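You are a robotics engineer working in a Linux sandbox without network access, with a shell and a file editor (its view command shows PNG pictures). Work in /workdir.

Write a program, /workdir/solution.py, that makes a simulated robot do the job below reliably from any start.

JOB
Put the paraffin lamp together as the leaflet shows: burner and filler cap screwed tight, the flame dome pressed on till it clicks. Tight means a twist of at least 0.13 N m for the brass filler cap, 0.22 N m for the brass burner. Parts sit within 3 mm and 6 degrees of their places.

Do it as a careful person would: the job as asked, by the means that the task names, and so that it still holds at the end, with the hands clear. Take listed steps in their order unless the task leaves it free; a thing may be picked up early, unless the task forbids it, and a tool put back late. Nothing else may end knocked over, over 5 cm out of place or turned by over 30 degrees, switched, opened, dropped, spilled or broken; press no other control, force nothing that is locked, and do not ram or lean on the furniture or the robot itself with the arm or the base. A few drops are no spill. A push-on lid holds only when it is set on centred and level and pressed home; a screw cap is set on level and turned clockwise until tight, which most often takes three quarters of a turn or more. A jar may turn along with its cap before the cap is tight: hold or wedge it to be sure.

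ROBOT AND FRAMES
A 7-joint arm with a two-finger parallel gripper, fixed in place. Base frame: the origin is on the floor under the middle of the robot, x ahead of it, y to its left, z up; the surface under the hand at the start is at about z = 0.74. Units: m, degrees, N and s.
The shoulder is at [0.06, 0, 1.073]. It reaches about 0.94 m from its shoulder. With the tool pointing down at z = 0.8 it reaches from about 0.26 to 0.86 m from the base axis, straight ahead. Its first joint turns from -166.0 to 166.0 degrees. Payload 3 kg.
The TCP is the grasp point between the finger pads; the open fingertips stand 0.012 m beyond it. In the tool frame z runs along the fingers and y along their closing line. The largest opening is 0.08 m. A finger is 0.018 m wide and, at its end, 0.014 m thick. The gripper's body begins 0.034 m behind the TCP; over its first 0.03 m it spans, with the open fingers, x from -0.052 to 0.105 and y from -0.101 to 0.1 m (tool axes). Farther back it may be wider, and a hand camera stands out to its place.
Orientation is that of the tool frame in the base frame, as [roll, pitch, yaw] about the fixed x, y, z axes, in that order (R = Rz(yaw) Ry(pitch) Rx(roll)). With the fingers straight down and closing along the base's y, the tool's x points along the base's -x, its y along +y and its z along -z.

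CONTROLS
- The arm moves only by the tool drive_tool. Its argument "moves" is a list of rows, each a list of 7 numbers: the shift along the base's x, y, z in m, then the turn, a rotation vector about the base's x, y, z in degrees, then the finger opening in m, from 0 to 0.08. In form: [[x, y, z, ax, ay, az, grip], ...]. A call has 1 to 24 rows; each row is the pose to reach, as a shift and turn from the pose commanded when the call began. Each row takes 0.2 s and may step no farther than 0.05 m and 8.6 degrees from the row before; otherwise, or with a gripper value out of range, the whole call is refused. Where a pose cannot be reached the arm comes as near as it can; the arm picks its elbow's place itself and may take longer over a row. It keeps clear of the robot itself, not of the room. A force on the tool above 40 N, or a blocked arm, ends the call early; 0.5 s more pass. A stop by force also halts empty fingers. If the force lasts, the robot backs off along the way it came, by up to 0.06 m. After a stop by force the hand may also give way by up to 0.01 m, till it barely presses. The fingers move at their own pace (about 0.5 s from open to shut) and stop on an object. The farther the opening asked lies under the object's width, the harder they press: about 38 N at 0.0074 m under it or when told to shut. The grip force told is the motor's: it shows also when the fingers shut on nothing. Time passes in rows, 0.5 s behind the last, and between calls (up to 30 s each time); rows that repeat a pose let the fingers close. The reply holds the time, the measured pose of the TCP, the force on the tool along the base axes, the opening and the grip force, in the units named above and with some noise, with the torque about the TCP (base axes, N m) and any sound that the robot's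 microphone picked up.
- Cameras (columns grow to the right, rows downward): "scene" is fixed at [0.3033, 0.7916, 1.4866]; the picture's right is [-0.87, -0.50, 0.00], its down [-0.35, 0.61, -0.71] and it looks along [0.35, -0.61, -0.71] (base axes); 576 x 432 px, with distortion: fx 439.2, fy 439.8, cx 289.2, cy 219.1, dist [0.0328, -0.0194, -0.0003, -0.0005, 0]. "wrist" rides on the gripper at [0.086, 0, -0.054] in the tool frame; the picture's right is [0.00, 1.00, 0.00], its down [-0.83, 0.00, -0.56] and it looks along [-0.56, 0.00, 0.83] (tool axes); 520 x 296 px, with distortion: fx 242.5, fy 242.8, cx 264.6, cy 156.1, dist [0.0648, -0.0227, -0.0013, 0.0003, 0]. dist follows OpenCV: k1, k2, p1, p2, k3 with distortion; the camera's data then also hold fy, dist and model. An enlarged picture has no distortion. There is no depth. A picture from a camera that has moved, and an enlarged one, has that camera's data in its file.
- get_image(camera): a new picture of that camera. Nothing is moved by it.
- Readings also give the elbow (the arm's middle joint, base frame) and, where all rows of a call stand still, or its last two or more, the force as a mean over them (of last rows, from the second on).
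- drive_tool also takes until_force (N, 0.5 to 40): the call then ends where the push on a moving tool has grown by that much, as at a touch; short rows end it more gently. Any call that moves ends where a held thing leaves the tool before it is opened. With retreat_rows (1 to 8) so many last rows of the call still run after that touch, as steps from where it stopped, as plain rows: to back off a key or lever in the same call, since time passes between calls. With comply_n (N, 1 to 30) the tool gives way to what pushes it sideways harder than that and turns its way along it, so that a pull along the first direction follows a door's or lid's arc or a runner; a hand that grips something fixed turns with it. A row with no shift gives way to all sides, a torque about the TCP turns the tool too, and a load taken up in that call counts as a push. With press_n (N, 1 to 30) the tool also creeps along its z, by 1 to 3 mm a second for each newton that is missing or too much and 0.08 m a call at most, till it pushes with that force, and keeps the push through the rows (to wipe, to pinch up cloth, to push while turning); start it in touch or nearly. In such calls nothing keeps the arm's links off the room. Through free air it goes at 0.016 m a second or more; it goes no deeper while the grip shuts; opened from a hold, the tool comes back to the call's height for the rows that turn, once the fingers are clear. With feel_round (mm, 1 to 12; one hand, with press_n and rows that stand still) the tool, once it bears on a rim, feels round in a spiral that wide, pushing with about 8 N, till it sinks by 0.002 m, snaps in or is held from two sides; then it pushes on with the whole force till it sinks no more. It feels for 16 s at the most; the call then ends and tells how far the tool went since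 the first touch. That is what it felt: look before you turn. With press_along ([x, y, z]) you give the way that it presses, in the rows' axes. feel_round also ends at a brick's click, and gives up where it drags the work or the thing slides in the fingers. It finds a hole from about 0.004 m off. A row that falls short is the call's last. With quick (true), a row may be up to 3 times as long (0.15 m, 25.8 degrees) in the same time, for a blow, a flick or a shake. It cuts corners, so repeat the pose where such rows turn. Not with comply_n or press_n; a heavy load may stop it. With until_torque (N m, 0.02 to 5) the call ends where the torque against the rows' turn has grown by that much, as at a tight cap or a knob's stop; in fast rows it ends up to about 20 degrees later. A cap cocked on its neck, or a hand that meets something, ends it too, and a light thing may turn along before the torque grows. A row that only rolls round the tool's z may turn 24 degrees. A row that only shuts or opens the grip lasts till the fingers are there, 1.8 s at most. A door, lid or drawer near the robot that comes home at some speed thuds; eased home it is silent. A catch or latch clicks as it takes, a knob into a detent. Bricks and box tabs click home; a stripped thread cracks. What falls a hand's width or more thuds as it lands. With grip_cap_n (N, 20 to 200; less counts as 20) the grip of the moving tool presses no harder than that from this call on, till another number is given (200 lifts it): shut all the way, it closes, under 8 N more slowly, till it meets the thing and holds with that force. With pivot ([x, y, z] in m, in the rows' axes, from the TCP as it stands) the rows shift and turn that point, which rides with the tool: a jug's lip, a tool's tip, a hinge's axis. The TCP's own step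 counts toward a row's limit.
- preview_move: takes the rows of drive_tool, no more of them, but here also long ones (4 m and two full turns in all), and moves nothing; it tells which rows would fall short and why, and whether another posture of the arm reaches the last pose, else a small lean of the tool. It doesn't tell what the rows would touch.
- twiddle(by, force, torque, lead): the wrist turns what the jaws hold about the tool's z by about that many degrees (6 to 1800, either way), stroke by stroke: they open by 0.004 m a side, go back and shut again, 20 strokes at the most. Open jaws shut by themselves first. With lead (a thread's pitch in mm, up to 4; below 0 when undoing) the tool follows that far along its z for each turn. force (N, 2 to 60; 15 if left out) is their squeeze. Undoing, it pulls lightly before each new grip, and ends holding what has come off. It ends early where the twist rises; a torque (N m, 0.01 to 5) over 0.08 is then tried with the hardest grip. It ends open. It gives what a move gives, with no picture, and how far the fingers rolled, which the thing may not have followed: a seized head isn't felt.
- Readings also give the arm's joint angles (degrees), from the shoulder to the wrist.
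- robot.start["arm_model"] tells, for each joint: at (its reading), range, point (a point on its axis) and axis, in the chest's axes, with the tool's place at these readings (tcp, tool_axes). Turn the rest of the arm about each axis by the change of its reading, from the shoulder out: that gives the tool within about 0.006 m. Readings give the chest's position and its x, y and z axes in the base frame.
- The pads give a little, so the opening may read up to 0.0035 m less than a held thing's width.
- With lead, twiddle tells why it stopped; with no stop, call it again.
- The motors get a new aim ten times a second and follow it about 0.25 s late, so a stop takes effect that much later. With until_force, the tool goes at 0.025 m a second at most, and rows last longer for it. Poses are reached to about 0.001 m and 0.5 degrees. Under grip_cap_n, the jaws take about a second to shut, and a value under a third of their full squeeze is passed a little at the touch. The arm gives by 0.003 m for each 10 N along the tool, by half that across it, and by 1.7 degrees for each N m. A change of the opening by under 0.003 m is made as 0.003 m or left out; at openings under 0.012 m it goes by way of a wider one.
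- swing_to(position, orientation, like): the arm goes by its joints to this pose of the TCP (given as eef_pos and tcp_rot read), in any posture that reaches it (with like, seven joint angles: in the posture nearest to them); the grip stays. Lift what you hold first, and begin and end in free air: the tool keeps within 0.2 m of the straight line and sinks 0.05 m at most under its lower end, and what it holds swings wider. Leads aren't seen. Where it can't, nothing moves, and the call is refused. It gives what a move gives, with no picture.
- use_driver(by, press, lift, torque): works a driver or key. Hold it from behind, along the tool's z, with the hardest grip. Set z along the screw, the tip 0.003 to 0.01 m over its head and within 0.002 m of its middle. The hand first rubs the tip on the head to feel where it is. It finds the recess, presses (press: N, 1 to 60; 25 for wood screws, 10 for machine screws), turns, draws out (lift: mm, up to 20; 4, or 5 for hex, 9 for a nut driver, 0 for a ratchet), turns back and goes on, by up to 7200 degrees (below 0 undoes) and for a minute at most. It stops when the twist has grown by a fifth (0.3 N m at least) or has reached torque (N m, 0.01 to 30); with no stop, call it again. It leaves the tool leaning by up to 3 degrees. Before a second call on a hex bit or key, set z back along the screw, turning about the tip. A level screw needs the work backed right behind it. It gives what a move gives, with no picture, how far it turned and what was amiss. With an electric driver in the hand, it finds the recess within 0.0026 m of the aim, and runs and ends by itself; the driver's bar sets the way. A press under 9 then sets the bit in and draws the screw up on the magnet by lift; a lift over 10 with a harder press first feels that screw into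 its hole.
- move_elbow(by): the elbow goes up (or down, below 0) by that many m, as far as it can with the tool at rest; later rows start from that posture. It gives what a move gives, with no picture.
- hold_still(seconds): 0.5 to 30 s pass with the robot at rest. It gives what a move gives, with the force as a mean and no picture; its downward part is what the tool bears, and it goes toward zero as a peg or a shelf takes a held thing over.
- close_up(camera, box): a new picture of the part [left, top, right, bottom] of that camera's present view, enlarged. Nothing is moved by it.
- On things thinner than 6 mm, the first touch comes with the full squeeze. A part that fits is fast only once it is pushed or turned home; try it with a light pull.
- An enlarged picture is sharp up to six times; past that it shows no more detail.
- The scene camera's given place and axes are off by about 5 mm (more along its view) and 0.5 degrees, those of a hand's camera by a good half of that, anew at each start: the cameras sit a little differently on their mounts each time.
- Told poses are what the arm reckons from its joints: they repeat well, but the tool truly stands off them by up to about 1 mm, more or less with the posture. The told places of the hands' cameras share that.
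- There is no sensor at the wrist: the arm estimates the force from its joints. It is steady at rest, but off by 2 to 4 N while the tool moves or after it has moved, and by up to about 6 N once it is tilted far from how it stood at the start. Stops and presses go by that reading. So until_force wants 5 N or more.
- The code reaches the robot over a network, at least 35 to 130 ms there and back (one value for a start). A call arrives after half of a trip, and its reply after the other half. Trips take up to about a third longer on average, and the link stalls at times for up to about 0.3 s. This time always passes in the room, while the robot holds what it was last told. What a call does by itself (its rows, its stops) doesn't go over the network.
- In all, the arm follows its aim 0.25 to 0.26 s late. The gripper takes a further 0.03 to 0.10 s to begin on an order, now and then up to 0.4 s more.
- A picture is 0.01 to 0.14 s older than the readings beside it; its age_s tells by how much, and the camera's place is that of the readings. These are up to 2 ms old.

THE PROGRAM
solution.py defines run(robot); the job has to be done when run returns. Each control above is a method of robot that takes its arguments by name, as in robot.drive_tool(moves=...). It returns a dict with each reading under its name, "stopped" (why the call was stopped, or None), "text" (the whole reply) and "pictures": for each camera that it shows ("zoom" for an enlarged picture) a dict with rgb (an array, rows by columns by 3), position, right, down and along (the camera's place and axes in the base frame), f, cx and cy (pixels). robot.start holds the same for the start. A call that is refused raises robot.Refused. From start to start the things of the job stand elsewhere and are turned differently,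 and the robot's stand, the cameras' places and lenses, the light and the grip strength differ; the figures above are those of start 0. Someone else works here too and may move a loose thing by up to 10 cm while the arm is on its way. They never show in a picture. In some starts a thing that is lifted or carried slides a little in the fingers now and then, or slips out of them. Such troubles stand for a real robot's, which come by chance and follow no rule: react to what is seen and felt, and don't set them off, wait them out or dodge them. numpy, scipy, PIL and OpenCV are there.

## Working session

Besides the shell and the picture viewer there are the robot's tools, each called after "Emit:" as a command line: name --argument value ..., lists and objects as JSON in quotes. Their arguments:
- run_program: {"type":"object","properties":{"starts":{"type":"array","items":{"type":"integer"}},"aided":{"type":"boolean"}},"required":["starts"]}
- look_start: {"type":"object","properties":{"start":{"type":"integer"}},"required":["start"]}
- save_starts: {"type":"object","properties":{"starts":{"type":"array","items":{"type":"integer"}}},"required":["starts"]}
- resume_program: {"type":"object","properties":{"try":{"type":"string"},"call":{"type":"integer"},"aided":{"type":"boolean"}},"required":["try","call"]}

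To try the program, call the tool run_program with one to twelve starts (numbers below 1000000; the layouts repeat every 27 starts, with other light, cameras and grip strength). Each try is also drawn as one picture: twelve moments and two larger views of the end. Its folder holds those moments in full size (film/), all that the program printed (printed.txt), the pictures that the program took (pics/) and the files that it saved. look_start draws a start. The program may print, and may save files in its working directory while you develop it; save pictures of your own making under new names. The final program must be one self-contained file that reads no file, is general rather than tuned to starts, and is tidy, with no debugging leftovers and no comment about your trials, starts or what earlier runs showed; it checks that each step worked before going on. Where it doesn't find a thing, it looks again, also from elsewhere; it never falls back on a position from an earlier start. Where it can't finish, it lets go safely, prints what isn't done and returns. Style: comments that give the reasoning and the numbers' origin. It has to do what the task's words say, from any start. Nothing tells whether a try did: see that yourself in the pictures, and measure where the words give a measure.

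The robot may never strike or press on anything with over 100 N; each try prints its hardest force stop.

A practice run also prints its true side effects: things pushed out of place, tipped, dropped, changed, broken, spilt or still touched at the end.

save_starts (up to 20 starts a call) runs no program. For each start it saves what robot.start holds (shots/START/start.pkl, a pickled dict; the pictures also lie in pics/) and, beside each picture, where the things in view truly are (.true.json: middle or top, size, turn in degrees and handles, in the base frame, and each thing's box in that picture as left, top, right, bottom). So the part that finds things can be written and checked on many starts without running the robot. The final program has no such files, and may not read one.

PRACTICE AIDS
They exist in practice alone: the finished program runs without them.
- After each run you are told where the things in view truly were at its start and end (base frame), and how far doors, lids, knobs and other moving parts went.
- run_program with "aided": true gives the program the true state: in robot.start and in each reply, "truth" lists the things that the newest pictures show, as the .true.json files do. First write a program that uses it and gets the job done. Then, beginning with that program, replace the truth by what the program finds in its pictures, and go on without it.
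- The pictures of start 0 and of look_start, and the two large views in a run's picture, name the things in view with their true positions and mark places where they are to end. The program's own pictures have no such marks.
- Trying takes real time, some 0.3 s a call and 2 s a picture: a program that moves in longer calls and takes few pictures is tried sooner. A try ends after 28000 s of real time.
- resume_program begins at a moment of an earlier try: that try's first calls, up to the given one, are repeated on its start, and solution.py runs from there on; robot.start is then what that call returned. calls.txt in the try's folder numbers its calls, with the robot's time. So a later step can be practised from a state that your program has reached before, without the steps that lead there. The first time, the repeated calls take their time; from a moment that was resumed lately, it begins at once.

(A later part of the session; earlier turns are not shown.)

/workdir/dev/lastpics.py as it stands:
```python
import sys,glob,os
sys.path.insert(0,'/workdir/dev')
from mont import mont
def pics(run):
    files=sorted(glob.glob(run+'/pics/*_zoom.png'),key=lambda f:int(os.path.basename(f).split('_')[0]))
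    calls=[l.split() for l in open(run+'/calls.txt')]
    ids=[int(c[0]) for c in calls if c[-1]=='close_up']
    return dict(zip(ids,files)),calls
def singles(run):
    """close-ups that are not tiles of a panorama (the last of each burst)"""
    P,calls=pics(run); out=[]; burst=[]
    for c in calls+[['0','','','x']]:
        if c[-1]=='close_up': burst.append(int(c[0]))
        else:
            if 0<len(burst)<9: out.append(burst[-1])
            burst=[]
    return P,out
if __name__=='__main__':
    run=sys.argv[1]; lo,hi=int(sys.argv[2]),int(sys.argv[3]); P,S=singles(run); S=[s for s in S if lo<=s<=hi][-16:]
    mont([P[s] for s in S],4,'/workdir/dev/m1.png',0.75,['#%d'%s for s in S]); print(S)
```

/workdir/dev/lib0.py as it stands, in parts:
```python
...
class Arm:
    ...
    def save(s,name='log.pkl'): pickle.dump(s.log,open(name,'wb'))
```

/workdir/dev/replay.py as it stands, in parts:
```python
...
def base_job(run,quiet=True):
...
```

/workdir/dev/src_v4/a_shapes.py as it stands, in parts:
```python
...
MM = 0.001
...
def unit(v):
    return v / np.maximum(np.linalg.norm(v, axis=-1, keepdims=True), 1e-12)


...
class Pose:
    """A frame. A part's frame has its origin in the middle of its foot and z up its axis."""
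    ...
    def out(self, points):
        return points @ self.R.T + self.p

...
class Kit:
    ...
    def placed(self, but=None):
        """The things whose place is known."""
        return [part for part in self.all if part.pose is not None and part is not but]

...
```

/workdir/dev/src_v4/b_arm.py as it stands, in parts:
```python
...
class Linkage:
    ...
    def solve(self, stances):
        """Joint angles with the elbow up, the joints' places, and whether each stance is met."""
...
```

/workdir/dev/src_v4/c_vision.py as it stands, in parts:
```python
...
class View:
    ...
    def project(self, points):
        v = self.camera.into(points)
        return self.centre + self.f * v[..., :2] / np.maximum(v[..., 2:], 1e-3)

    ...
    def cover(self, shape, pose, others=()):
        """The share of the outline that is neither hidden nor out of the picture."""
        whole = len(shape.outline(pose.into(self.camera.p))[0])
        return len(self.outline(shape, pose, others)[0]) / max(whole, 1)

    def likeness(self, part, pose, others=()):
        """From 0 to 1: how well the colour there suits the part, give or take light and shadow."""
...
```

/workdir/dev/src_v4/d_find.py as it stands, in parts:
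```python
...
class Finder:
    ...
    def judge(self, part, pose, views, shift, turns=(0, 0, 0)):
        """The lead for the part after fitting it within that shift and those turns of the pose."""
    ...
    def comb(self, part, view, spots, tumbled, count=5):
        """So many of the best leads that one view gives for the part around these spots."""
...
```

```bash
cd /workdir; cat > dev/g10.py <<'EOF'
import sys; sys.path.insert(0,'/workdir/dev')
from replay import *
j,get,panos=base_job('runs/050_start130')
V=[get(p) for p in panos[:3]]
ims=[Image.fromarray(v.rgb.astype('uint8')) for v in V]
print([i.size for i in ims])
c=j.kit.chimney
for k,v in enumerate(V):
    for name,pose in (('believed',c.pose),('true',Pose(np.array([.776,.271,.74])))):
        s,p=j.finder.judge(c,pose,[v],12*MM)
        print(k,name,'%.2f'%s,mm(p.p),'like %.2f'%v.likeness(c,p,j.kit.placed(c)),'cover %.2f'%v.cover(c.shape,p,j.kit.placed(c)),v.project(p.out(c.shape.middle)[None]))
W=780
M=Image.new('RGB',(2*W,2*int(W*ims[0].height/ims[0].width)))
for k,i in enumerate(ims):
    i=i.resize((W,int(W*i.height/i.width)),Image.LANCZOS); M.paste(i,(W*(k%2),i.height*(k//2)))
M.save('/workdir/dev/m2.png')
EOF
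time python dev/g10.py
```

```text
find tank 0.91 (array([818.2,  87.6, 737.2]), 0) 
filler [847.1 132.1 820. ] [220.5  10. ]
find leaflet 0.88 (array([1048.7,  169.9,  869.4]), 58) 
find shade 0.95 (array([ 789.6, -328. ,  736.7]), 0) 
find shade ring 0.83 (array([ 821.8, -121.2,  736.8]), 0) 
find glass chimney 0.45 (array([774.6, 271.1, 739.2]), 0) 
find wick block 0.89 (array([629.8, 201.3, 738.6]), 0) 
find chimney holder 0.87 (array([465.2, 245.2, 737.3]), 0) 
find cork washer 0.86 (array([506. , -13.4, 741.9]), 0) 
find washer board 0.90 (array([509.7, -40.6, 741.3]), 0) 
find burner 0.87 (array([481.1,  64.8, 738.1]), 0) 
find flame dome 0.83 (array([600. , 101.2, 738.5]), 0) 
find wick tube 0.70 (array([735.9, 361. , 738.9]), 0) 
find filler cap 0.89 (array([637.6, -17.8, 740.9]), 0) 
find red washer 0.97 (array([589.7,  26.6, 739.5]), 0) 
calibrated 0.95 [ 0.2  0.1 -4.6] [ 2.8 -2.2  1.6] [817.9  85.6 740. ] [817.9  85.6 820.1] [847.4 129.6 820.3] 
find red washer 0.97 (array([589.7,  26.7, 739.9]), 0) 
find filler cap 0.90 (array([637.8, -18.1, 741.1]), 0) 
find wick tube 0.72 (array([738.1, 359.8, 739.6]), 0) 
find cork washer 0.88 (array([505.1, -13.6, 744. ]), 0) 
find burner 0.87 (array([480.6,  65.4, 739.6]), 0) 
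find shade ring 0.85 (array([ 820.7, -123.9,  739.5]), 0) 
find chimney holder 0.88 (array([464.9, 243.1, 739.8]), 0) 
find flame dome 0.84 (array([600. ,  99.9, 738.9]), 0) 
find glass chimney 0.53 (array([776.4, 269.4, 739.9]), 0) 
find shade 0.95 (array([ 787.5, -331. ,  739.9]), 0) 
find wick block 0.89 (array([630.1, 198.5, 740.7]), 0) 
find washer board 0.90 (array([508.4, -41.1, 744.5]), 0) 
[(1297, 735), (1302, 508), (1297, 735)]
0 believed 0.00 [776.4 269.4 740. ] like 0.00 cover 0.00 [[1426.5  361.7]]
0 true 0.00 [776. 271. 740.] like 0.00 cover 0.00 [[1428.9  360.3]]
1 believed 0.45 [775.3 269.5 739.7] like 0.99 cover 0.31 [[918.9 364.8]]
1 true 0.42 [773.2 271.1 739.6] like 0.99 cover 0.31 [[921.5 362.9]]
2 believed 0.53 [776.4 269.4 740. ] like 0.99 cover 0.58 [[439.5 598.9]]
2 true 0.53 [776.6 269.5 739.8] like 0.99 cover 0.58 [[439.6 598.9]]
real	1m0.446s
user	0m59.454s
sys	0m0.633s
```

View /workdir/dev/m2.png

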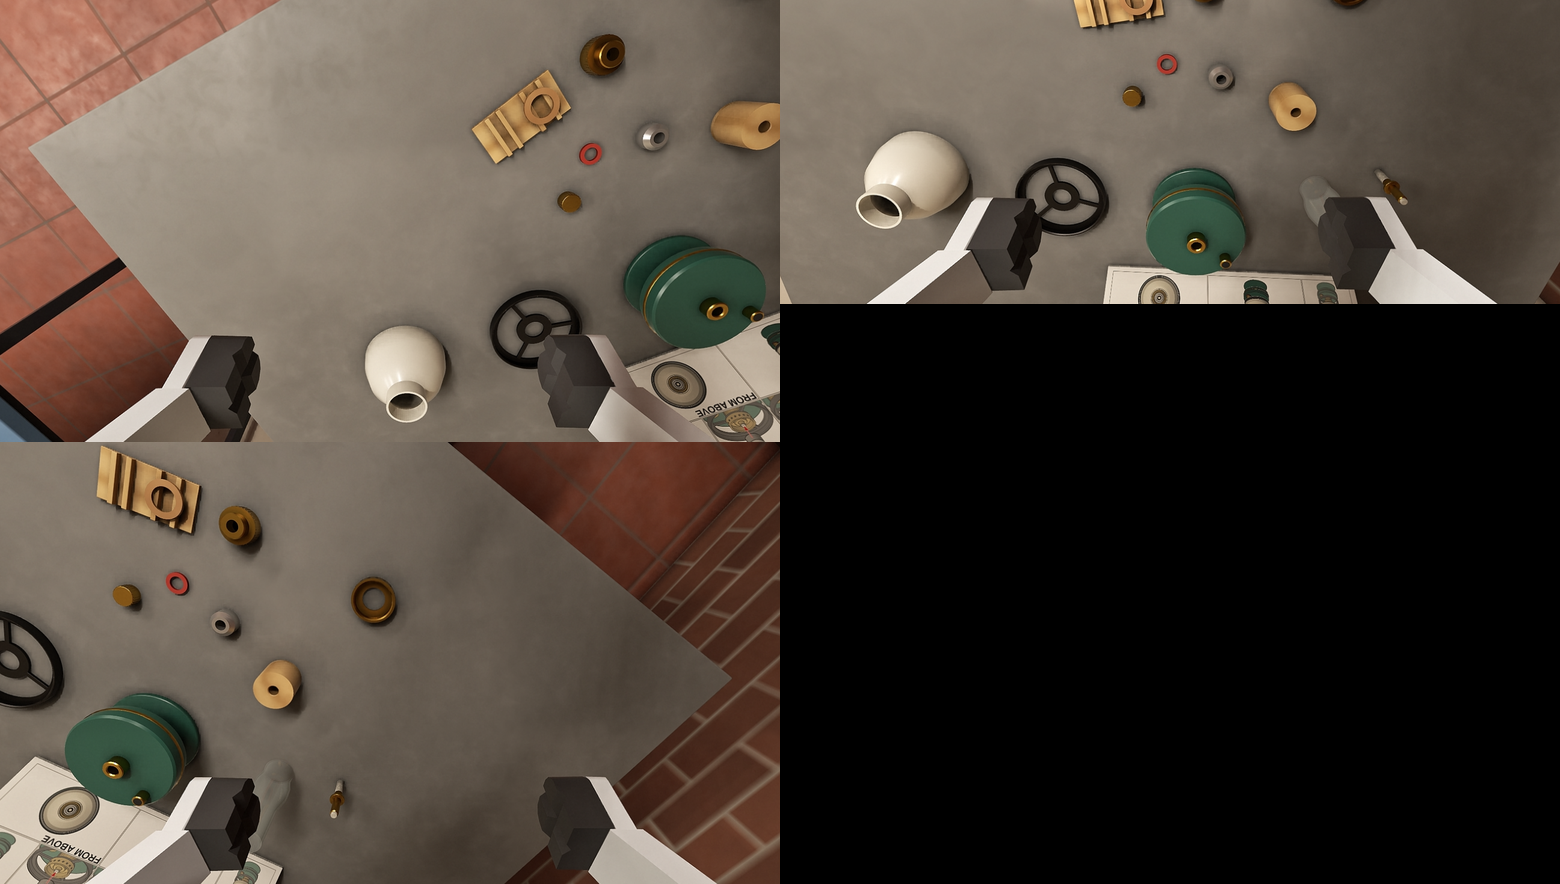

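```bash
cd /workdir; cat dev/raw.py; cat > dev/g11.py <<'EOF'
import sys; sys.path.insert(0,'/workdir/dev')
from replay import *
j,get,panos=base_job('runs/050_start130')
V=[get(p) for p in panos[:3]]
kit=j.kit; c=kit.chimney; f=j.finder
saved={p:p.pose for p in kit.all}
for mode in ('before','after'):
    for p in kit.all: p.pose=saved[p]
    if mode=='before':
        for p in kit.all[kit.all.index(c):]: p.pose=None
        W=[get(p) for p in panos[:3]]
        for v in W: v.camera=v.tool*j.eyes.told_mount
    else: c.pose=None; W=V
    spots=f.spots(c,0.2)
    for k,v in enumerate(W):
        print(mode,k,[('%.2f'%s,tuple(np.rint(p.p[:2]*1000).astype(int).tolist())) for s,p in f.comb(c,v,spots,False)])
EOF
time python dev/g11.py; cat src/c_vision.py | sed -n 1,140p
```

```text
"""offline views of a run without hooks, with the state of a checkpoint of the same start"""
import sys; sys.path.insert(0,'/workdir/dev')
from ev import *
from lastpics import pics
def job_ck(path):
    ck=pickle.load(open(path,'rb')); j=Job(Fake(ck['start'])); P=lambda q: None if q is None else Pose(*q)
    j.eyes.mount=P(ck['mount']); j.finder.usual=ck.get('usual',0)
    for p,(pose,d) in zip(j.kit.all,ck['parts']): p.pose=P(pose); p.__dict__.update(d)
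    j.by={p.name:p for p in j.kit.all}; j.arm.aim=j.arm.stance=ck['aim']
    return j
def raw_views(run,j):
    F,calls=pics(run)
    def get(i,op=0.08):
        if isinstance(i,list): return stitch([get(k) for k in i])
        p=json.load(open(F[i][:-3]+'json')); p['rgb']=np.array(Image.open(F[i]).convert('RGB'))
        tool=Eyes.told(p)*j.eyes.told_mount.inverse()
        return View(p,tool*j.eyes.mount,j.eyes.grey['wrist'],tool,op)
    panos=[];b=[]
    for c in calls+[['0','x']]:
        if c[-1]=='close_up': b+=[int(c[0])]*(Image.open(F[int(c[0])]).width==520)
        else:
            if len(b)>=9: panos.append(b[-9:])
            b=[]
    return get,panos
def draw(v,items):
    im=np.ascontiguousarray(v.rgb.copy())
    for shape,pose in items:
        for u in v.project(v.outline(shape,pose)[0]): cv2.circle(im,(int(round(u[0])),int(round(u[1]))),0,(0,255,255),-1)
    return im
before 0 [('0.28', (460, 4)), ('0.25', (853, -5)), ('0.22', (542, 29)), ('0.22', (483, 65)), ('0.21', (546, 31))]
before 1 [('0.45', (775, 271)), ('0.27', (575, 151)), ('0.23', (988, 151)), ('0.22', (555, 85)), ('0.00', (1023, 35))]
before 2 [('0.42', (447, 239)), ('0.32', (443, 239)), ('0.27', (451, 108)), ('0.27', (451, 108)), ('0.00', (1027, 22))]
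after 0 [('0.32', (994, 98)), ('0.28', (1004, 51)), ('0.27', (463, 6)), ('0.22', (544, 31)), ('0.22', (544, 31))]
after 1 [('0.44', (775, 270)), ('0.27', (576, 152)), ('0.26', (555, 83)), ('0.22', (990, 148)), ('0.00', (1023, 32))]
after 2 [('0.53', (777, 269)), ('0.44', (447, 237)), ('0.29', (454, 106)), ('0.25', (453, 105)), ('0.00', (1031, 16))]

# ---------------------------------------------------------------------------------------------
# Seeing

def box_hides(box, points, eye):
    ends = (box - eye)[:, None] / (points - eye + 1e-12)
    enter, leave = ends.min(0).max(1), ends.max(0).min(1)
    return (enter < leave) & (enter < 1) & (leave > 0)


class View:
    """An undistorted picture with its camera; tool is the tool's pose if it is the wrist's."""

    def __init__(self, picture, camera, grey, tool=None, opening=OPEN):
        self.rgb, self.grey = picture["rgb"], grey
        self.f, self.centre = picture["f"], np.array([picture["cx"], picture["cy"]])
        self.camera, self.tool, self.opening = camera, tool, opening
        self.size = np.array(self.rgb.shape[1::-1])
        self.smooth = self.tone(0.8)
        self.fields = {}

    def tone(self, blur):
        """The root of the brightness: edges in shadow then count about as much as the others."""
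        return cv2.GaussianBlur(np.sqrt(self.rgb.astype(np.float32)), (0, 0), blur)

    def project(self, points):
        v = self.camera.into(points)
        return self.centre + self.f * v[..., :2] / np.maximum(v[..., 2:], 1e-3)

    def inside(self, pixels, border=2):
        return ((pixels >= border) & (pixels <= self.size - 1 - border)).all(-1)

    def scale(self, point):
        """Pixels per metre at a point."""
        return self.f / max(self.camera.into(point)[2], 0.02)

    def normals(self, points, tangents):
        along = unit(self.project(points + tangents * 1e-4) - self.project(points))
        return np.stack([-along[..., 1], along[..., 0]], -1)

    def shows(self, points, others):
        """Which of the points lie in the picture, behind neither a finger nor another thing."""
        shown = self.inside(self.project(points))
        if self.tool is not None:
            for box in hand_boxes(self.opening)[:4] + np.array([[-0.4], [0.4]]) * MM:
                shown &= ~box_hides(box, self.tool.into(points), self.tool.into(self.camera.p))
        sights = unit(points - self.camera.p)
        for other in others:
            aside = np.linalg.norm(np.cross(other.middle - self.camera.p, sights), axis=1)
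            if (aside < other.shape.reach).any():
                shown &= ~other.shape.hides(other.pose.into(points), other.pose.into(self.camera.p))
        return shown

    def outline(self, shape, pose, others=()):
        """The points and tangents of the shape's outline that this picture can show."""
        points, tangents = shape.outline(pose.into(self.camera.p))
        points, tangents = pose.out(points), tangents @ pose.R.T
        shown = self.shows(points, others)
        return points[shown], tangents[shown]

    def cover(self, shape, pose, others=()):
        """The share of the outline that is neither hidden nor out of the picture."""
        whole = len(shape.outline(pose.into(self.camera.p))[0])
        return len(self.outline(shape, pose, others)[0]) / max(whole, 1)

    def likeness(self, part, pose, others=()):
        """From 0 to 1: how well the colour there suits the part, give or take light and shadow."""
        shape, eye = part.shape, pose.into(self.camera.p)
        # A face that is seen edge on lies on the outline, where the background mixes in.
        faces = shape.faces[np.abs((unit(eye - shape.faces) * shape.facing).sum(1)) > 0.3]
        faces = pose.out(faces[~shape.hides(faces, eye)])
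        u, v = np.rint(self.project(faces[self.shows(faces, others)])).astype(int).T
        if len(u) < 5:
            return 0.0
        red, green, blue = np.log((self.rgb[v, u] + 4.0) / self.grey).T
        miss = np.median([red - green, blue - green, (red + green + blue) / 3], 1) - part.tint
        miss[miss[:, 2] < 0, 2] /= 1.5  # the hand often shades what it looks at
        return 1 / (1 + ((miss / [0.3, 0.35, 1]) ** 4).sum(1).min())

    def clutter(self, points, others):
        """Around each point: the amount of edges beside the other things, and of free view."""
        skins = [other.skin for other in others]
        skins += [self.tool.out(grid(*box.T)) for box in hand_boxes(self.opening)[:4]]
        free = np.ones(self.rgb.shape[:2], np.float32)
        for skin in skins:
            hull = cv2.convexHull(np.clip(self.project(skin), -9999, 9999).astype(np.int32))
            cv2.fillConvexPoly(free, hull, 0)
            cv2.polylines(free, [hull], True, 0, 14)
        edges = (self.field(2).astype(np.float32) ** 2).sum(2) / 127 ** 2
        layers = cv2.GaussianBlur(np.dstack([edges * free, free]), (0, 0), 6)
        pixels = self.project(points)
        u, v = np.clip(pixels, 0, self.size - 1).astype(int).T
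        return layers[v, u].T * self.inside(pixels)

    def field(self, slack):
        """Each pixel's edge direction as (cos, sin) of twice its angle, spread over slack pixels.

        Its length levels off at 1 for clear edges, so faint ones count nearly as much as strong
        ones, and grain and crossing edges cancel out.
        """
        level = max(0, int(round(2 * np.log2(max(slack, 1e-3)))))
        if level not in self.fields:
            slack = 2 ** (level / 2)
            tone = self.tone(0.7 + 0.15 * slack)
            gx, gy = cv2.Sobel(tone, -1, 1, 0), cv2.Sobel(tone, -1, 0, 1)
            xx, yy, xy = (gx * gx).sum(2), (gy * gy).sum(2), (gx * gy).sum(2)
            grain = np.percentile((xx + yy)[::3, ::3], 40)
            field = np.dstack([xx - yy, 2 * xy]) / (xx + yy + 10 * grain + 0.05)[..., None]
            field = cv2.GaussianBlur(field.astype(np.float32), (0, 0), 0.6 * slack)
            self.fields[level] = np.rint(127 * field).astype(np.int8)  # bytes, to save memory
        return self.fields[level]

    def agreement(self, pixels, normals, slack):
        """How well edges run through the pixels with these normals: the mean, from -1 to 1."""
        u, v = np.moveaxis(np.clip(np.rint(pixels), 0, self.size - 1).astype(int), -1, 0)
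        field, (nx, ny) = self.field(slack)[v, u], np.moveaxis(normals, -1, 0)
        score = (nx * nx - ny * ny) * field[..., 0] + 2 * nx * ny * field[..., 1]
        return (score * self.inside(pixels)).mean(-1) / 127

    def edges(self, points, tangents, reach):
        """Seeks the edge within reach pixels across the outline at each point.

        Gives its offset, its weight from 0 to 1, and how the offset changes as the point shifts.
        """
        pixels, normals = self.project(points), self.normals(points, tangents)
        steps = span(reach + 1, 0.5)
        across = pixels[:, None] + steps[:, None] * normals[:, None]
        strip = 0
        for aside in (-2, 0, 2):
            at = (across + aside * normals[:, None, ::-1] * [-1, 1]).astype(np.float32)
            strip = strip + cv2.remap(self.smooth, at, None, cv2.INTER_LINEAR,
                                      borderMode=cv2.BORDER_REPLICATE) / 3
        slope, steps = np.linalg.norm(strip[:, 2:] - strip[:, :-2], axis=2), steps[2:-2]
        before, here, after = slope[:, :-2], slope[:, 1:-1], slope[:, 2:]
        peaks = here * ((here >= before) & (here > after))
        best = np.argmax(np.sqrt(peaks) * np.exp(-1.4 * (steps / reach) ** 2), 1)
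        best = np.arange(len(points)), best
        bend = np.minimum(before - 2 * here + after, -1e-6)[best]
        offset = steps[best[1]] + 0.25 * np.clip((before - after)[best] / bend, -2, 2)
        v = self.camera.into(points)
real	0m9.103s
user	0m9.253s
sys	0m0.252s
```

```bash
cd /workdir; cat > dev/g12.py <<'EOF'
import sys; sys.path.insert(0,'/workdir/dev')
from replay import *
j,get,panos=base_job('runs/050_start130')
def meet(a,b):
    A=np.zeros((3,3)); r=np.zeros(3)
    for v in (get(a),get(b)):
        d=v.camera.R@unit(np.r_[(v.size/2-v.centre)/v.f,1]); M=np.eye(3)-np.outer(d,d); A+=M; r+=M@v.camera.p
    return mm(np.linalg.solve(A,r))
print(meet(292,295),meet(299,302))
print([p[0] for p in panos][:14])
EOF
python dev/g12.py; sed -n 140,330p src/c_vision.py; sed -n 1,45p runs/050_start130/calls.txt | tr '\n' ';'
```

```text
[480.2  65.8 752.9] [473.3  61.6 833.5]
[3, 17, 27, 308, 319, 332, 344, 355, 366, 377, 388, 400, 412, 424]
        v = self.camera.into(points)
        pull = np.c_[normals, -(normals * v[:, :2]).sum(1) / v[:, 2]] * self.f / v[:, 2:]
        return offset, np.clip(peaks[best] / 0.2 - 0.25, 0, 1), pull @ self.camera.R.T


def stitch(tiles):
    """Blends a square of enlargements, listed from the top left to the bottom right."""
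    first, middle, last = tiles[0], tiles[len(tiles) // 2], tiles[-1]
    centre = first.centre * middle.f / first.f - 8  # a border where the lens leaves gaps
    size = (centre + (last.size - last.centre) * middle.f / last.f - 8).astype(int).tolist()
    total = 0
    for tile in tiles:
        weight = np.outer(*map(np.hanning, tile.size[::-1]))[..., None]
        scale = middle.f / tile.f
        layers = np.dstack([tile.rgb * weight, weight]).astype(np.float32)
        warp = np.c_[np.eye(2) * scale, centre - scale * tile.centre]
        total = total + cv2.warpAffine(layers, warp, size)
    rgb = (total[..., :3] / np.maximum(total[..., 3:], 1e-12)).astype(np.uint8)
    picture = {"rgb": rgb, "f": middle.f, "cx": centre[0], "cy": centre[1]}
    return View(picture, middle.camera, middle.grey, middle.tool, middle.opening)


def leverage(pull, points, about):
    """Pixels of offset per metre of shift and per degree of turn in the frame `about`."""
    return np.c_[pull @ about.R, np.cross(points - about.p, pull) @ about.R * np.pi / 180]


def adjust(J, offset, weight, sigma, so_far):
    """A robust least-squares step, held back by the spread sigma expected of each unknown."""
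    step = np.zeros(J.shape[1])
    for _ in range(8):
        # Neighbouring points share their errors, so each counts for a quarter.
        w = 0.25 * weight / (1 + ((offset - J @ step) / 0.8) ** 2)
        step = np.linalg.solve((J.T * w) @ J + np.diag(1 / sigma ** 2),
                               (J.T * w) @ offset - so_far / sigma ** 2)
    return step


def scan(shape, pose, about, view, changes, slack, others=()):
    """Scores the outline for each of the changes of pose; slack is their spacing in metres."""
    points, tangents = view.outline(shape, pose, others)
    if len(points) < 12:
        return np.zeros(len(changes))
    keep = np.linspace(0, len(points) - 1, min(len(points), 160)).astype(int)
    points, tangents = points[keep], tangents[keep]
    normals = view.normals(points, tangents)
    if changes[:, 3:].any():
        points = about.out(about.into(points) @ turn(changes[:, 3:]).transpose(0, 2, 1))
    pixels = view.project(points + (changes[:, :3] @ about.R.T)[:, None])
    return view.agreement(pixels, normals, 0.6 * slack * view.scale(pose.p))


def fit(shape, pose, about, views, sigma, search=(0,) * 6, others=()):
    """Lays the shape over the pictures. Gives its pose and the share of its outline on edges.

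    sigma and search hold, for the shifts and turns in the frame `about`, the expected error and
    the range that is combed first on ever finer grids.
    """
    sigma, search = np.maximum(sigma, 1e-7), np.array(search, float)
    metres = np.r_[1, 1, 1, [np.radians(shape.reach)] * 3]  # what a unit of each moves the outline
    pixel = 1 / max(view.scale(pose.p) for view in views)
    while (search * metres).max() > 1.5 * pixel:
        slack = max(pixel, 0.1 * MM)
        while np.prod(2 * np.round(search * metres / slack) + 1) > 5000:
            slack *= 1.2
        changes = grid(*[span(half, step) for half, step in zip(search, slack / metres)])
        score = sum(scan(shape, pose, about, view, changes, slack, others) for view in views)
        if score.any():
            pose = pose.moved(changes[score.argmax()], about)
        if slack <= max(1.5 * pixel, 0.1 * MM):
            break
        search = np.minimum(search / 2, 1.5 * slack / metres)
    start, change, share = pose, np.zeros(6), 0.0
    for reach in (4, 3, 2, 2):
        rows = []
        for view in views:
            points, tangents = view.outline(shape, pose, others)
            if len(points):
                offset, weight, pull = view.edges(points, tangents, reach)
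                rows.append(np.c_[leverage(pull, points, about), offset, weight])
        if sum(map(len, rows)) < 25:
            return pose, 0.0
        rows = np.vstack(rows)
        share = np.mean((np.abs(rows[:, 6]) < 1) * np.minimum(2 * rows[:, 7], 1))
        change = change + adjust(rows[:, :6], rows[:, 6], rows[:, 7], sigma, change)
        pose = start.moved(change, about)
    return pose, share


class Eyes:
    """Takes the pictures and knows where the wrist camera truly sits."""

    def __init__(self, robot, arm):
        self.robot, self.arm = robot, arm
        self.lenses = robot.start["pictures"]
        self.told_mount = arm.tool.inverse() * self.told(self.lenses["wrist"])
        self.mount = self.told_mount
        # Each camera starts with mostly the grey table in view, which gives its colour cast.
        self.grey = {name: np.median(lens["rgb"], (0, 1)) for name, lens in self.lenses.items()}

    @staticmethod
    def told(picture):
        axes = np.array([picture["right"], picture["down"], picture["along"]]).T
        return Pose(picture["position"], Rotation.from_matrix(axes).as_matrix())

    def take(self, camera, box=None):
        """A view of the box in that camera's picture; enlargements come free of distortion."""
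        height, width = self.lenses[camera]["rgb"].shape[:2]
        box = [0, 0, width, height] if box is None else [int(round(edge)) for edge in box]
        if camera == "scene":
            picture = self.robot.close_up(camera=camera, box=box)["pictures"]["zoom"]
            return View(picture, self.told(picture), self.grey[camera])
        # A picture is older than the pose told with it, and the arm now and then creeps by half
        # a millimetre, so only a picture counts before which the tool has stood still.
        for _ in range(4):
            picture = self.robot.close_up(camera=camera, box=box)["pictures"]["zoom"]
            before, tool = self.arm.tool, self.told(picture) * self.told_mount.inverse()
            self.arm.tool = tool
            if np.linalg.norm(tool.p - before.p) < 0.22 * MM:
                break
        return View(picture, tool * self.mount, self.grey[camera], tool, self.arm.opening)

    def panorama(self):
        """The wrist camera's whole view, put together from nine overlapping enlargements."""
        size = np.array(self.lenses["wrist"]["rgb"].shape[1::-1])
        tiles = [self.take("wrist", np.r_[corner, corner + 5] * np.tile(size, 2) / 13)
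                 for corner in grid([0, 4, 8], [0, 4, 8])]
        return stitch(tiles)

    def zoom(self, points, margin, camera="wrist"):
        """A view that holds the points with a margin in metres.

        A pixel is kept as large as the 0.2 mm to which the profiles are known.
        """
        lens = self.lenses[camera]
        size = np.array(lens["rgb"].shape[1::-1])
        v = (self.arm.tool * self.mount if camera == "wrist" else self.told(lens)).into(points)
        depth = np.maximum(v[:, 2:], 0.02)
        flat = np.clip(v[:, :2] / depth, -1.2, 1.2)
        r2 = (flat ** 2).sum(1, keepdims=True)
        flat = flat * (1 + lens["dist"][0] * r2 + lens["dist"][1] * r2 ** 2)
        pixels, border = lens["f"] * flat + [lens["cx"], lens["cy"]], lens["f"] * margin / depth
        low = np.clip((pixels - border).min(0), 0, size)
        high = np.clip((pixels + border).max(0), 0, size)
        least = max(1 / 6, 0.2 * MM * lens["f"] / depth.mean())
        half = size / 2 * np.clip(((high - low) / size).max(), least, 1)
        middle = np.clip((low + high) / 2, half, size - half)
        return self.take(camera, np.r_[middle - half, middle + half])

    def calibrate(self, parts, views):
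        """Solves for the camera's mount and the parts' places from views on all sides of them."""
        about, start, places = self.mount, self.mount, [part.pose for part in parts]
        # The mount is off by about 3 mm, more along its view, and 0.3 degrees.
        sigma = np.r_[[6 * MM] * 3, [0.5] * 3, [10 * MM] * 3 * len(parts)]
        sigma[8] = 0.05 * MM  # the first part stands on the table; pictures tell heights less well
        change = np.zeros(len(sigma))
        for rough in (True, True, False, False, False):
            rows = []
            for view, (k, part) in itertools.product(views, enumerate(parts)):
                pose = part.pose
                if rough:  # until the mount is known, each picture has to be matched by itself
                    pose, share = fit(part.shape, pose, Pose(part.middle), [view],
                                      [5 * MM] * 3 + [0] * 3, [14 * MM] * 2 + [3 * MM, 0, 0, 0])
                    if share < 0.4:
                        continue
                points, tangents = view.outline(part.shape, pose)
                if len(points):
                    offset, weight, pull = view.edges(points, tangents, 3)
                    J = np.zeros((len(points), len(sigma)))
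                    J[:, :6] = -leverage(pull, points, view.tool * about)
                    J[:, 6 + 3 * k:9 + 3 * k] = pull
                    rows.append(np.c_[J, offset + pull @ (pose.p - part.pose.p), weight])
            if not rows:
                return 0.0
            rows = np.vstack(rows)
            change += adjust(rows[:, :-2], rows[:, -2], rows[:, -1], sigma, change)
            self.mount = start.moved(change[:6], about)
            for view in views:
                view.camera = view.tool * self.mount
            for part, place, shift in zip(parts, places, change[6:].reshape(-1, 3)):
                part.pose = Pose(place.p + shift)
        return np.mean((np.abs(rows[:, -2]) < 1.5) * np.minimum(2 * rows[:, -1], 1))

1 2.1 s drive_tool;2 2.2 s close_up;3 2.2 s close_up;4 2.3 s close_up;5 2.4 s close_up;6 2.5 s close_up;7 2.6 s close_up;8 2.6 s close_up;9 2.7 s close_up;10 2.8 s close_up;11 2.9 s close_up;12 5.3 s drive_tool;13 5.4 s close_up;14 5.4 s close_up;15 5.5 s close_up;16 5.6 s close_up;17 5.7 s close_up;18 5.7 s close_up;19 5.8 s close_up;20 5.9 s close_up;21 6.0 s close_up;22 6.0 s close_up;23 6.1 s close_up;24 6.2 s close_up;25 6.3 s close_up;26 8.6 s drive_tool;27 8.7 s close_up;28 8.8 s close_up;29 8.8 s close_up;30 8.9 s close_up;31 9.0 s close_up;32 9.1 s close_up;33 9.2 s close_up;34 9.2 s close_up;35 9.3 s close_up;36 13.5 s close_up;37 46.9 s drive_tool;38 47.0 s close_up;39 47.0 s close_up;40 47.1 s close_up;41 47.2 s close_up;42 51.5 s drive_tool;43 51.6 s close_up;44 51.6 s close_up;45 51.7 s close_up;
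```

```bash
cd /workdir; python - <<'EOF'
from PIL import Image
import glob
fs=sorted(glob.glob('runs/050_start130/film/*.png'))[:6]
ims=[Image.open(f).convert('RGB') for f in fs]; print(ims[0].size)
w,h=ims[0].size
M=Image.new('RGB',(1500,760))
for k,i in enumerate(ims): M.paste(i.crop((int(w*.15),int(h*.1),int(w*.65),int(h*.6))).resize((500,380),Image.LANCZOS),(500*(k%3),380*(k//3)))
M.save('dev/m1.png')
EOF
```

```text
(640, 400)
```

View /workdir/dev/m1.png

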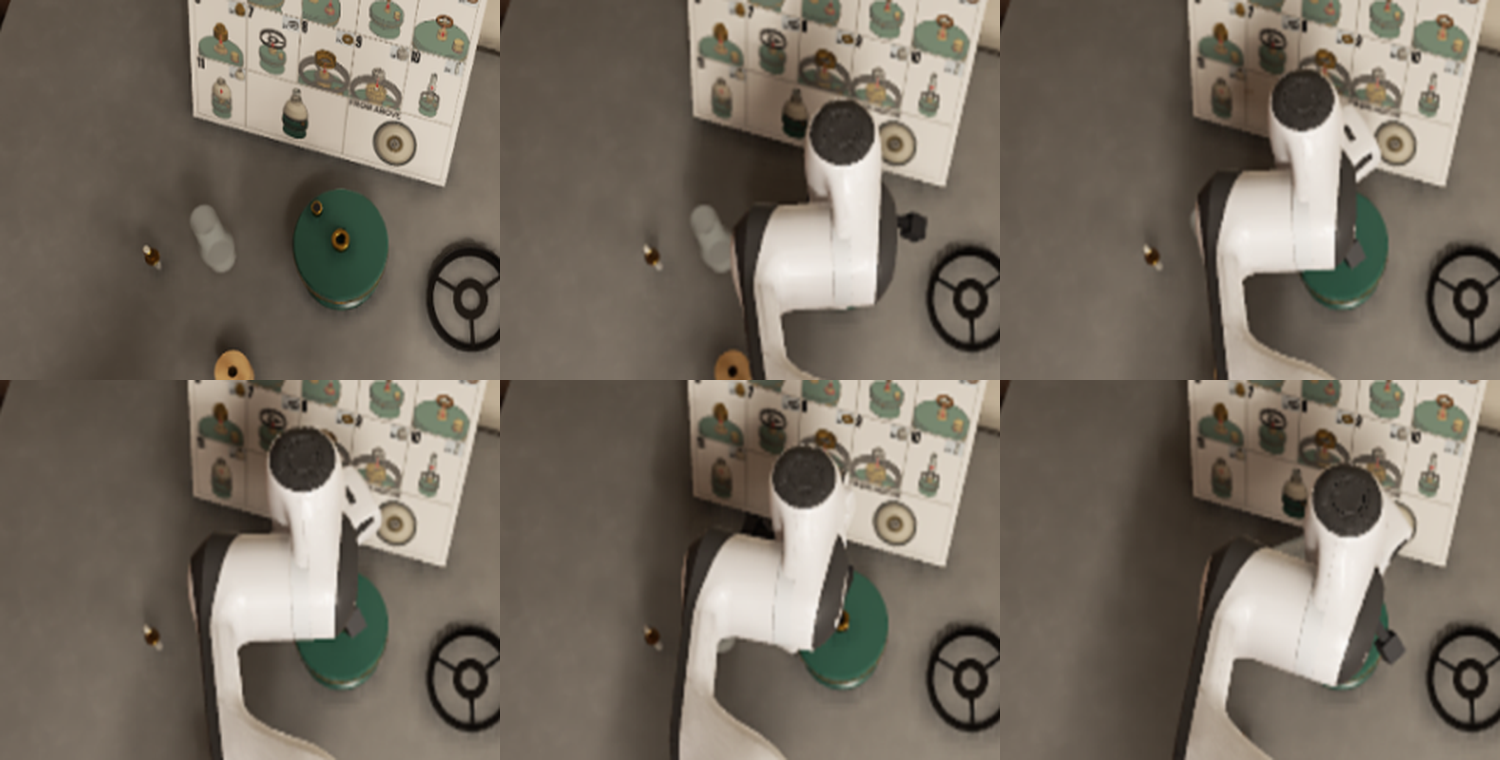

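Emit:
save_starts --starts '[115,116,117,118,119,121,122,124,125,126,127,128,129,131,132,133,134,135]'

```text
shots/115: start.pkl, pics/000_scene.true.json, pics/000_wrist.true.json
shots/116: start.pkl, pics/000_scene.true.json, pics/000_wrist.true.json
shots/117: start.pkl, pics/000_scene.true.json, pics/000_wrist.true.json
shots/118: start.pkl, pics/000_scene.true.json, pics/000_wrist.true.json
shots/119: start.pkl, pics/000_scene.true.json, pics/000_wrist.true.json
shots/121: start.pkl, pics/000_scene.true.json, pics/000_wrist.true.json
shots/122: start.pkl, pics/000_scene.true.json, pics/000_wrist.true.json
shots/124: start.pkl, pics/000_scene.true.json, pics/000_wrist.true.json
shots/125: start.pkl, pics/000_scene.true.json, pics/000_wrist.true.json
shots/126: start.pkl, pics/000_scene.true.json, pics/000_wrist.true.json
shots/127: start.pkl, pics/000_scene.true.json, pics/000_wrist.true.json
shots/128: start.pkl, pics/000_scene.true.json, pics/000_wrist.true.json
shots/129: start.pkl, pics/000_scene.true.json, pics/000_wrist.true.json
shots/131: start.pkl, pics/000_scene.true.json, pics/000_wrist.true.json
shots/132: start.pkl, pics/000_scene.true.json, pics/000_wrist.true.json
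shots/133: start.pkl, pics/000_scene.true.json, pics/000_wrist.true.json
shots/134: start.pkl, pics/000_scene.true.json, pics/000_wrist.true.json
shots/135: start.pkl, pics/000_scene.true.json, pics/000_wrist.true.json
```

```bash
cd /workdir; sed -n 88,195p src/a_shapes.py; sed -n 245,272p src/a_shapes.py; sed -n 312,392p src/a_shapes.py; cat dev/ed.py
```

```text
SOFT = False  # marks a corner of a profile that shows no edge of its own


class Shape:
    """A solid of revolution, from the (radius, height) corners of its cross-section in mm."""

    def __init__(self, *loops, glass=False):
        self.glass = glass
        corners = [np.array([c[:2] for c in loop]) * MM for loop in loops]
        self.start = np.vstack(corners)
        self.end = np.vstack([np.roll(c, -1, 0) for c in corners])
        self.circles = [np.array(c) * MM for loop in loops for c in loop if len(c) == 2 and c[0]]
        self.radius, self.height = self.start.max(0)
        self.middle = UP * self.height / 2
        self.reach = np.hypot(self.radius, self.height / 2)
        foot = self.start[self.start[:, 1] == 0, 0].max()
        self.tipping = np.degrees(np.arctan2(foot, self.height / 2))  # the tilt at which it topples
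        # It can lie on the longer sides of its profile's hull; these are the tilts.
        hull = ConvexHull(np.vstack([self.start, self.start * [-1, 1]]))
        lengths = np.linalg.norm(np.diff(hull.points[hull.simplices], axis=1)[:, 0], axis=1)
        self.lies = [np.degrees(np.arccos(-nz)) for nr, nz, _ in hull.equations[lengths > 10 * MM]
                     if nr > 0.1]
        self.skin = np.vstack([self.ring(r, z, 24)[0] for r, z in self.start])
        # Points in the middle of its broader faces, and the normals there, to take its colour from.
        broad = [(a, b) for a, b in zip(self.start, self.end) if np.hypot(*(b - a)) > 2 * MM]
        self.faces = np.vstack([self.ring(*(a + b) / 2, 24)[0] for a, b in broad])
        self.facing = np.vstack([self.ring(*unit(b - a)[::-1] * [1, -1], 24)[0] for a, b in broad])
        self.dense = np.vstack([
            self.ring(r, z, 24)[0] for a, b in zip(self.start, self.end)
            for r, z in np.linspace(a, b, int(np.hypot(*(b - a)) / MM * 2) + 2)])

    @staticmethod
    def ring(r, z, count):
        angle = np.arange(count) * 2 * np.pi / count
        c, s = np.cos(angle), np.sin(angle)
        return np.c_[r * c, r * s, np.full(count, z)], np.c_[-s, c, 0 * c]

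    def width(self, low, high):
        """Its largest diameter between these heights."""
        return 2 * self.dense[(self.dense[:, 2] >= low) & (self.dense[:, 2] <= high), 0].max()

    def outline(self, eye):
        """Points and tangents of the edges and side contours that show from eye (own frame)."""
        pieces = [self.ring(r, z, int(32 + r / MM)) for r, z in self.circles]
        bearing, distance = np.arctan2(eye[1], eye[0]), np.hypot(eye[0], eye[1]) + 1e-9
        spacing = max(1.5 * MM, self.reach / 25)
        for (r0, z0), (r1, z1) in zip(self.start, self.end):
            if z1 <= z0:
                continue
            # A line of sight grazes a cone where it lies in the cone's tangent plane.
            graze = (r0 + (r1 - r0) / (z1 - z0) * (eye[2] - z0)) / distance
            count = int(np.hypot(r1 - r0, z1 - z0) / spacing)
            if abs(graze) > 0.95 or not count:
                continue
            for angle in bearing + np.array([-1, 1]) * np.arccos(graze):
                out = np.array([np.cos(angle), np.sin(angle), 0])
                a, b = out * r0 + UP * z0, out * r1 + UP * z1
                share = (np.arange(count)[:, None] + 0.5) / count
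                pieces.append((a + share * (b - a), np.tile(unit(b - a), (count, 1))))
        points, tangents = (np.vstack(piece) for piece in zip(*pieces))
        shown = ~self.hides(points + np.c_[unit(points[:, :2]), 0 * points[:, 2]] * 2e-5, eye)
        return points[shown], tangents[shown]

    def hides(self, points, eye):
        """Whether this solid lies between each point and the eye (own frame)."""
        if self.glass:
            return np.zeros(len(points), bool)
        way, far = unit(eye - points), np.linalg.norm(eye - points, axis=1, keepdims=True)
        (x, y, z), (dx, dy, dz) = (points + way * 0.3 * MM).T[..., None], way.T[..., None]
        (r0, z0), (r1, z1) = self.start.T, self.end.T
        flat = z0 == z1
        rise = np.where(flat, 1, z1 - z0)
        slope = (r1 - r0) / rise
        r = r0 + slope * (z - z0)
        a = dx * dx + dy * dy - (slope * dz) ** 2
        b = x * dx + y * dy - r * slope * dz
        c = x * x + y * y - r * r
        with np.errstate(all="ignore"):
            t = (z0 - z) / dz
            across = np.hypot(x + t * dx, y + t * dy)
            hit = flat & (t > 0) & (t < far) & ((across - r0) * (across - r1) <= 0)
            for sign in (-1, 1):
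                t = (sign * np.sqrt(b * b - a * c) - b) / a
                share = (z + t * dz - z0) / rise
                hit |= ~flat & (t > 0) & (t < far) & (share >= 0) & (share <= 1)
        return hit.any(1)

    def gaps(self, pose):
        """A function for the distance of points from it, taken as solid down to the table."""
        middle = pose.out(self.middle)

        def cells(points):  # a chart in mm: height over the table, distance from the middle
            aside = np.hypot(points[..., 0] - middle[0], points[..., 1] - middle[1])
            return (np.clip((points[..., 2] - TABLE) / MM + 0.5, 0, 499).astype(int),
                    np.clip(aside / MM + 0.5, 0, 299).astype(int))

        tops = np.full(300, -1)
        np.maximum.at(tops, *cells(pose.out(self.dense))[::-1])
        free = (np.arange(500)[:, None] > tops).astype(np.uint8)
        chart = cv2.distanceTransform(free, cv2.DIST_L2, 5) * MM
        if 45 < pose.tilt < 100:  # on its side, it also leaves the room beyond its top free
            return lambda points: np.maximum(chart[cells(points)],
                                             pose.into(points)[..., 2] - self.height)
        return lambda points: chart[cells(points)]


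class Slab:
    """A rectangle that is seen by its rim and is solid so many mm under and over its face."""
        self.tried = []    # yaws at which it has been gripped
        self.worked = 0    # how often it has been screwed or pressed on its seat
        self.fast = False  # it was felt to be tight or heard to click

    @property
    def middle(self):
        return self.pose.out(self.shape.middle)

    @property
    def skin(self):
        return self.pose.out(self.shape.skin)

    def drop(self):
        """Notes that it has fallen, presumably straight down."""
        self.fell, self.pose = True, Pose(np.r_[self.middle[:2], TABLE])

    def gap(self, points):
        """The distance of the points from it."""
        if self.charted is not self.pose:
            self.charted, self.chart = self.pose, self.shape.gaps(self.pose)
        return self.chart(points)

    @property
    def marks(self):
        """A few points around its upper end."""
        skin = self.skin
        return skin[np.argsort(-skin[:, 2], kind="stable")[:48:4]]

        self.dome = Part("flame dome", Shape([
            (7.7, 0), (16.05, 0), (16.05, 15.9), (11, 22), (6.7, 22), (6.5, 1.2)]),
            GREY, seat=118, entry=129, proud=1.6, width=32, low=7.5)
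        self.chimney = Part("glass chimney", Shape([
            (20, 0, SOFT), (22.8, 0), (22.2, 15, SOFT), (27.2, 38, SOFT), (25.2, 55, SOFT),
            (19.9, 80, SOFT), (18.95, 140), (16.5, 140)], glass=True), (-0.05, 0, 0.15),
            seat=112, entry=134, width=38.2, low=113, squeeze=3)
        self.shade = Part("shade", Shape([
            (62, 0, SOFT), (64.9, 0), (63.9, 20, SOFT), (58.5, 38, SOFT), (50.7, 58, SOFT),
            (34, 73, SOFT), (28.5, 77.6), (28.5, 98), (25.3, 98), (25.3, 78)]), (-0.05, 0, 0.45),
            seat=108, entry=252, width=57, low=79.5)
        # These three only have to be kept clear of.
        self.block = Part("wick block", Shape([
            (6.5, 0, SOFT), (26, 0), (26, 46), (7.55, 46), (6.5, 45, SOFT)]), WOOD)
        self.board = Part("washer board", Slab(110, 56, 4, 9), WOOD)
        self.leaflet = Part("leaflet", Slab(297, 420, 150, 0), (0, 0, 0.4))

        self.order = [self.red, self.cap, self.wick, self.cork, self.burner, self.ring,
                      self.holder, self.dome, self.chimney, self.shade]
        self.base = {self.red: self.filler, self.cap: self.filler, self.wick: self.neck,
                     self.cork: self.neck, self.burner: self.neck, self.ring: self.burner,
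                     self.holder: self.burner, self.dome: self.burner, self.chimney: self.holder,
                     self.shade: self.ring}
        # Large before small: what has been found cannot be taken for something else.
        self.all = [self.tank, self.neck, self.filler, self.leaflet, self.shade, self.ring,
                    self.chimney, self.block, self.holder, self.cork, self.board, self.burner,
                    self.dome, self.wick, self.cap, self.red]
        self.tank.on_lamp = self.neck.on_lamp = self.filler.on_lamp = True

    def placed(self, but=None):
        """The things whose place is known."""
        return [part for part in self.all if part.pose is not None and part is not but]

    def to_do(self):
        return [part for part in self.order if not part.on_lamp]

    def has_room(self, part, pose):
        """Whether the part could stand so: neither sunk in the table nor inside another thing."""
        if part not in self.order or self.off_seat(part, pose)[0] < 0.012:
            return True
        # Heights from afar are a few millimetres off; the board's rails are no higher than that.
        points = pose.out(part.shape.dense[::7]) + UP * MM
        return points[:, 2].min() > TABLE - 8 * MM and all(
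            other.fell or other is self.board or np.mean(other.gap(points) == 0) < 0.45
            for other in self.placed(but=part))

    def covers(self, part):
        """The loose parts on the lamp that this one can fall beneath, the uppermost first."""
        above = {self.holder: [self.ring], self.dome: [self.holder, self.ring]}.get(part, [])
        return [other for other in above if self.sits(other, other.pose)]

    def seat_of(self, part):
        base = self.base[part]
        return base.pose.p + UP * (part.seat - base.seat)

    def off_seat(self, part, pose):
        """How far that pose lies beside and over the part's seat; 1 m if it has none yet."""
        if part not in self.base or not self.base[part].on_lamp or self.base[part].pose is None:
            return 1.0, 1.0
        miss = pose.p - self.seat_of(part)
        return np.hypot(miss[0], miss[1]), miss[2]

    def sits(self, part, pose):
        """Whether that pose is on the part's seat.

        The fits have under 1 mm of play, so a part that is down and level but stands to one side
        only shows that the lamp has been dragged.
        """
        beside, over = self.off_seat(part, pose)
        if part.worked:  # it is held truer than the pictures show, and would lift the lamp
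            return beside < 0.012 and over < part.proud + 5 * MM
        return beside < 6 * MM and pose.tilt < 6 and -2 * MM < over < part.proud + 1.5 * MM

    def drag_lamp(self, part):
        """Shifts the lamp to stand under a part that sits on it."""
        shift = (part.pose.p - self.seat_of(part)) * [1, 1, 0]
        for other in self.all:
            if other.on_lamp:
                other.pose = Pose(other.pose.p + shift)
def sub(f,old,new):
    s=open(f).read(); assert s.count(old)==1,(f,old,s.count(old))
    open(f,'w').write(s.replace(old,new))
def between(f,a,b,new):
    s=open(f).read(); assert s.count(a)==1,(a,s.count(a)); i=s.index(a); j=s.index(b,i); open(f,'w').write(s[:i]+new+s[j:])
A,B,C,D,E,F=['/workdir/src/'+n for n in ('a_shapes.py','b_arm.py','c_vision.py','d_find.py','e_plan.py','f_job.py')]
H='/workdir/dev/hooks.py'
```

```bash
cd /workdir; cmp solution.py dev/final_v4.py && echo same; diff -rq src dev/src_v4
```

```text
same
```

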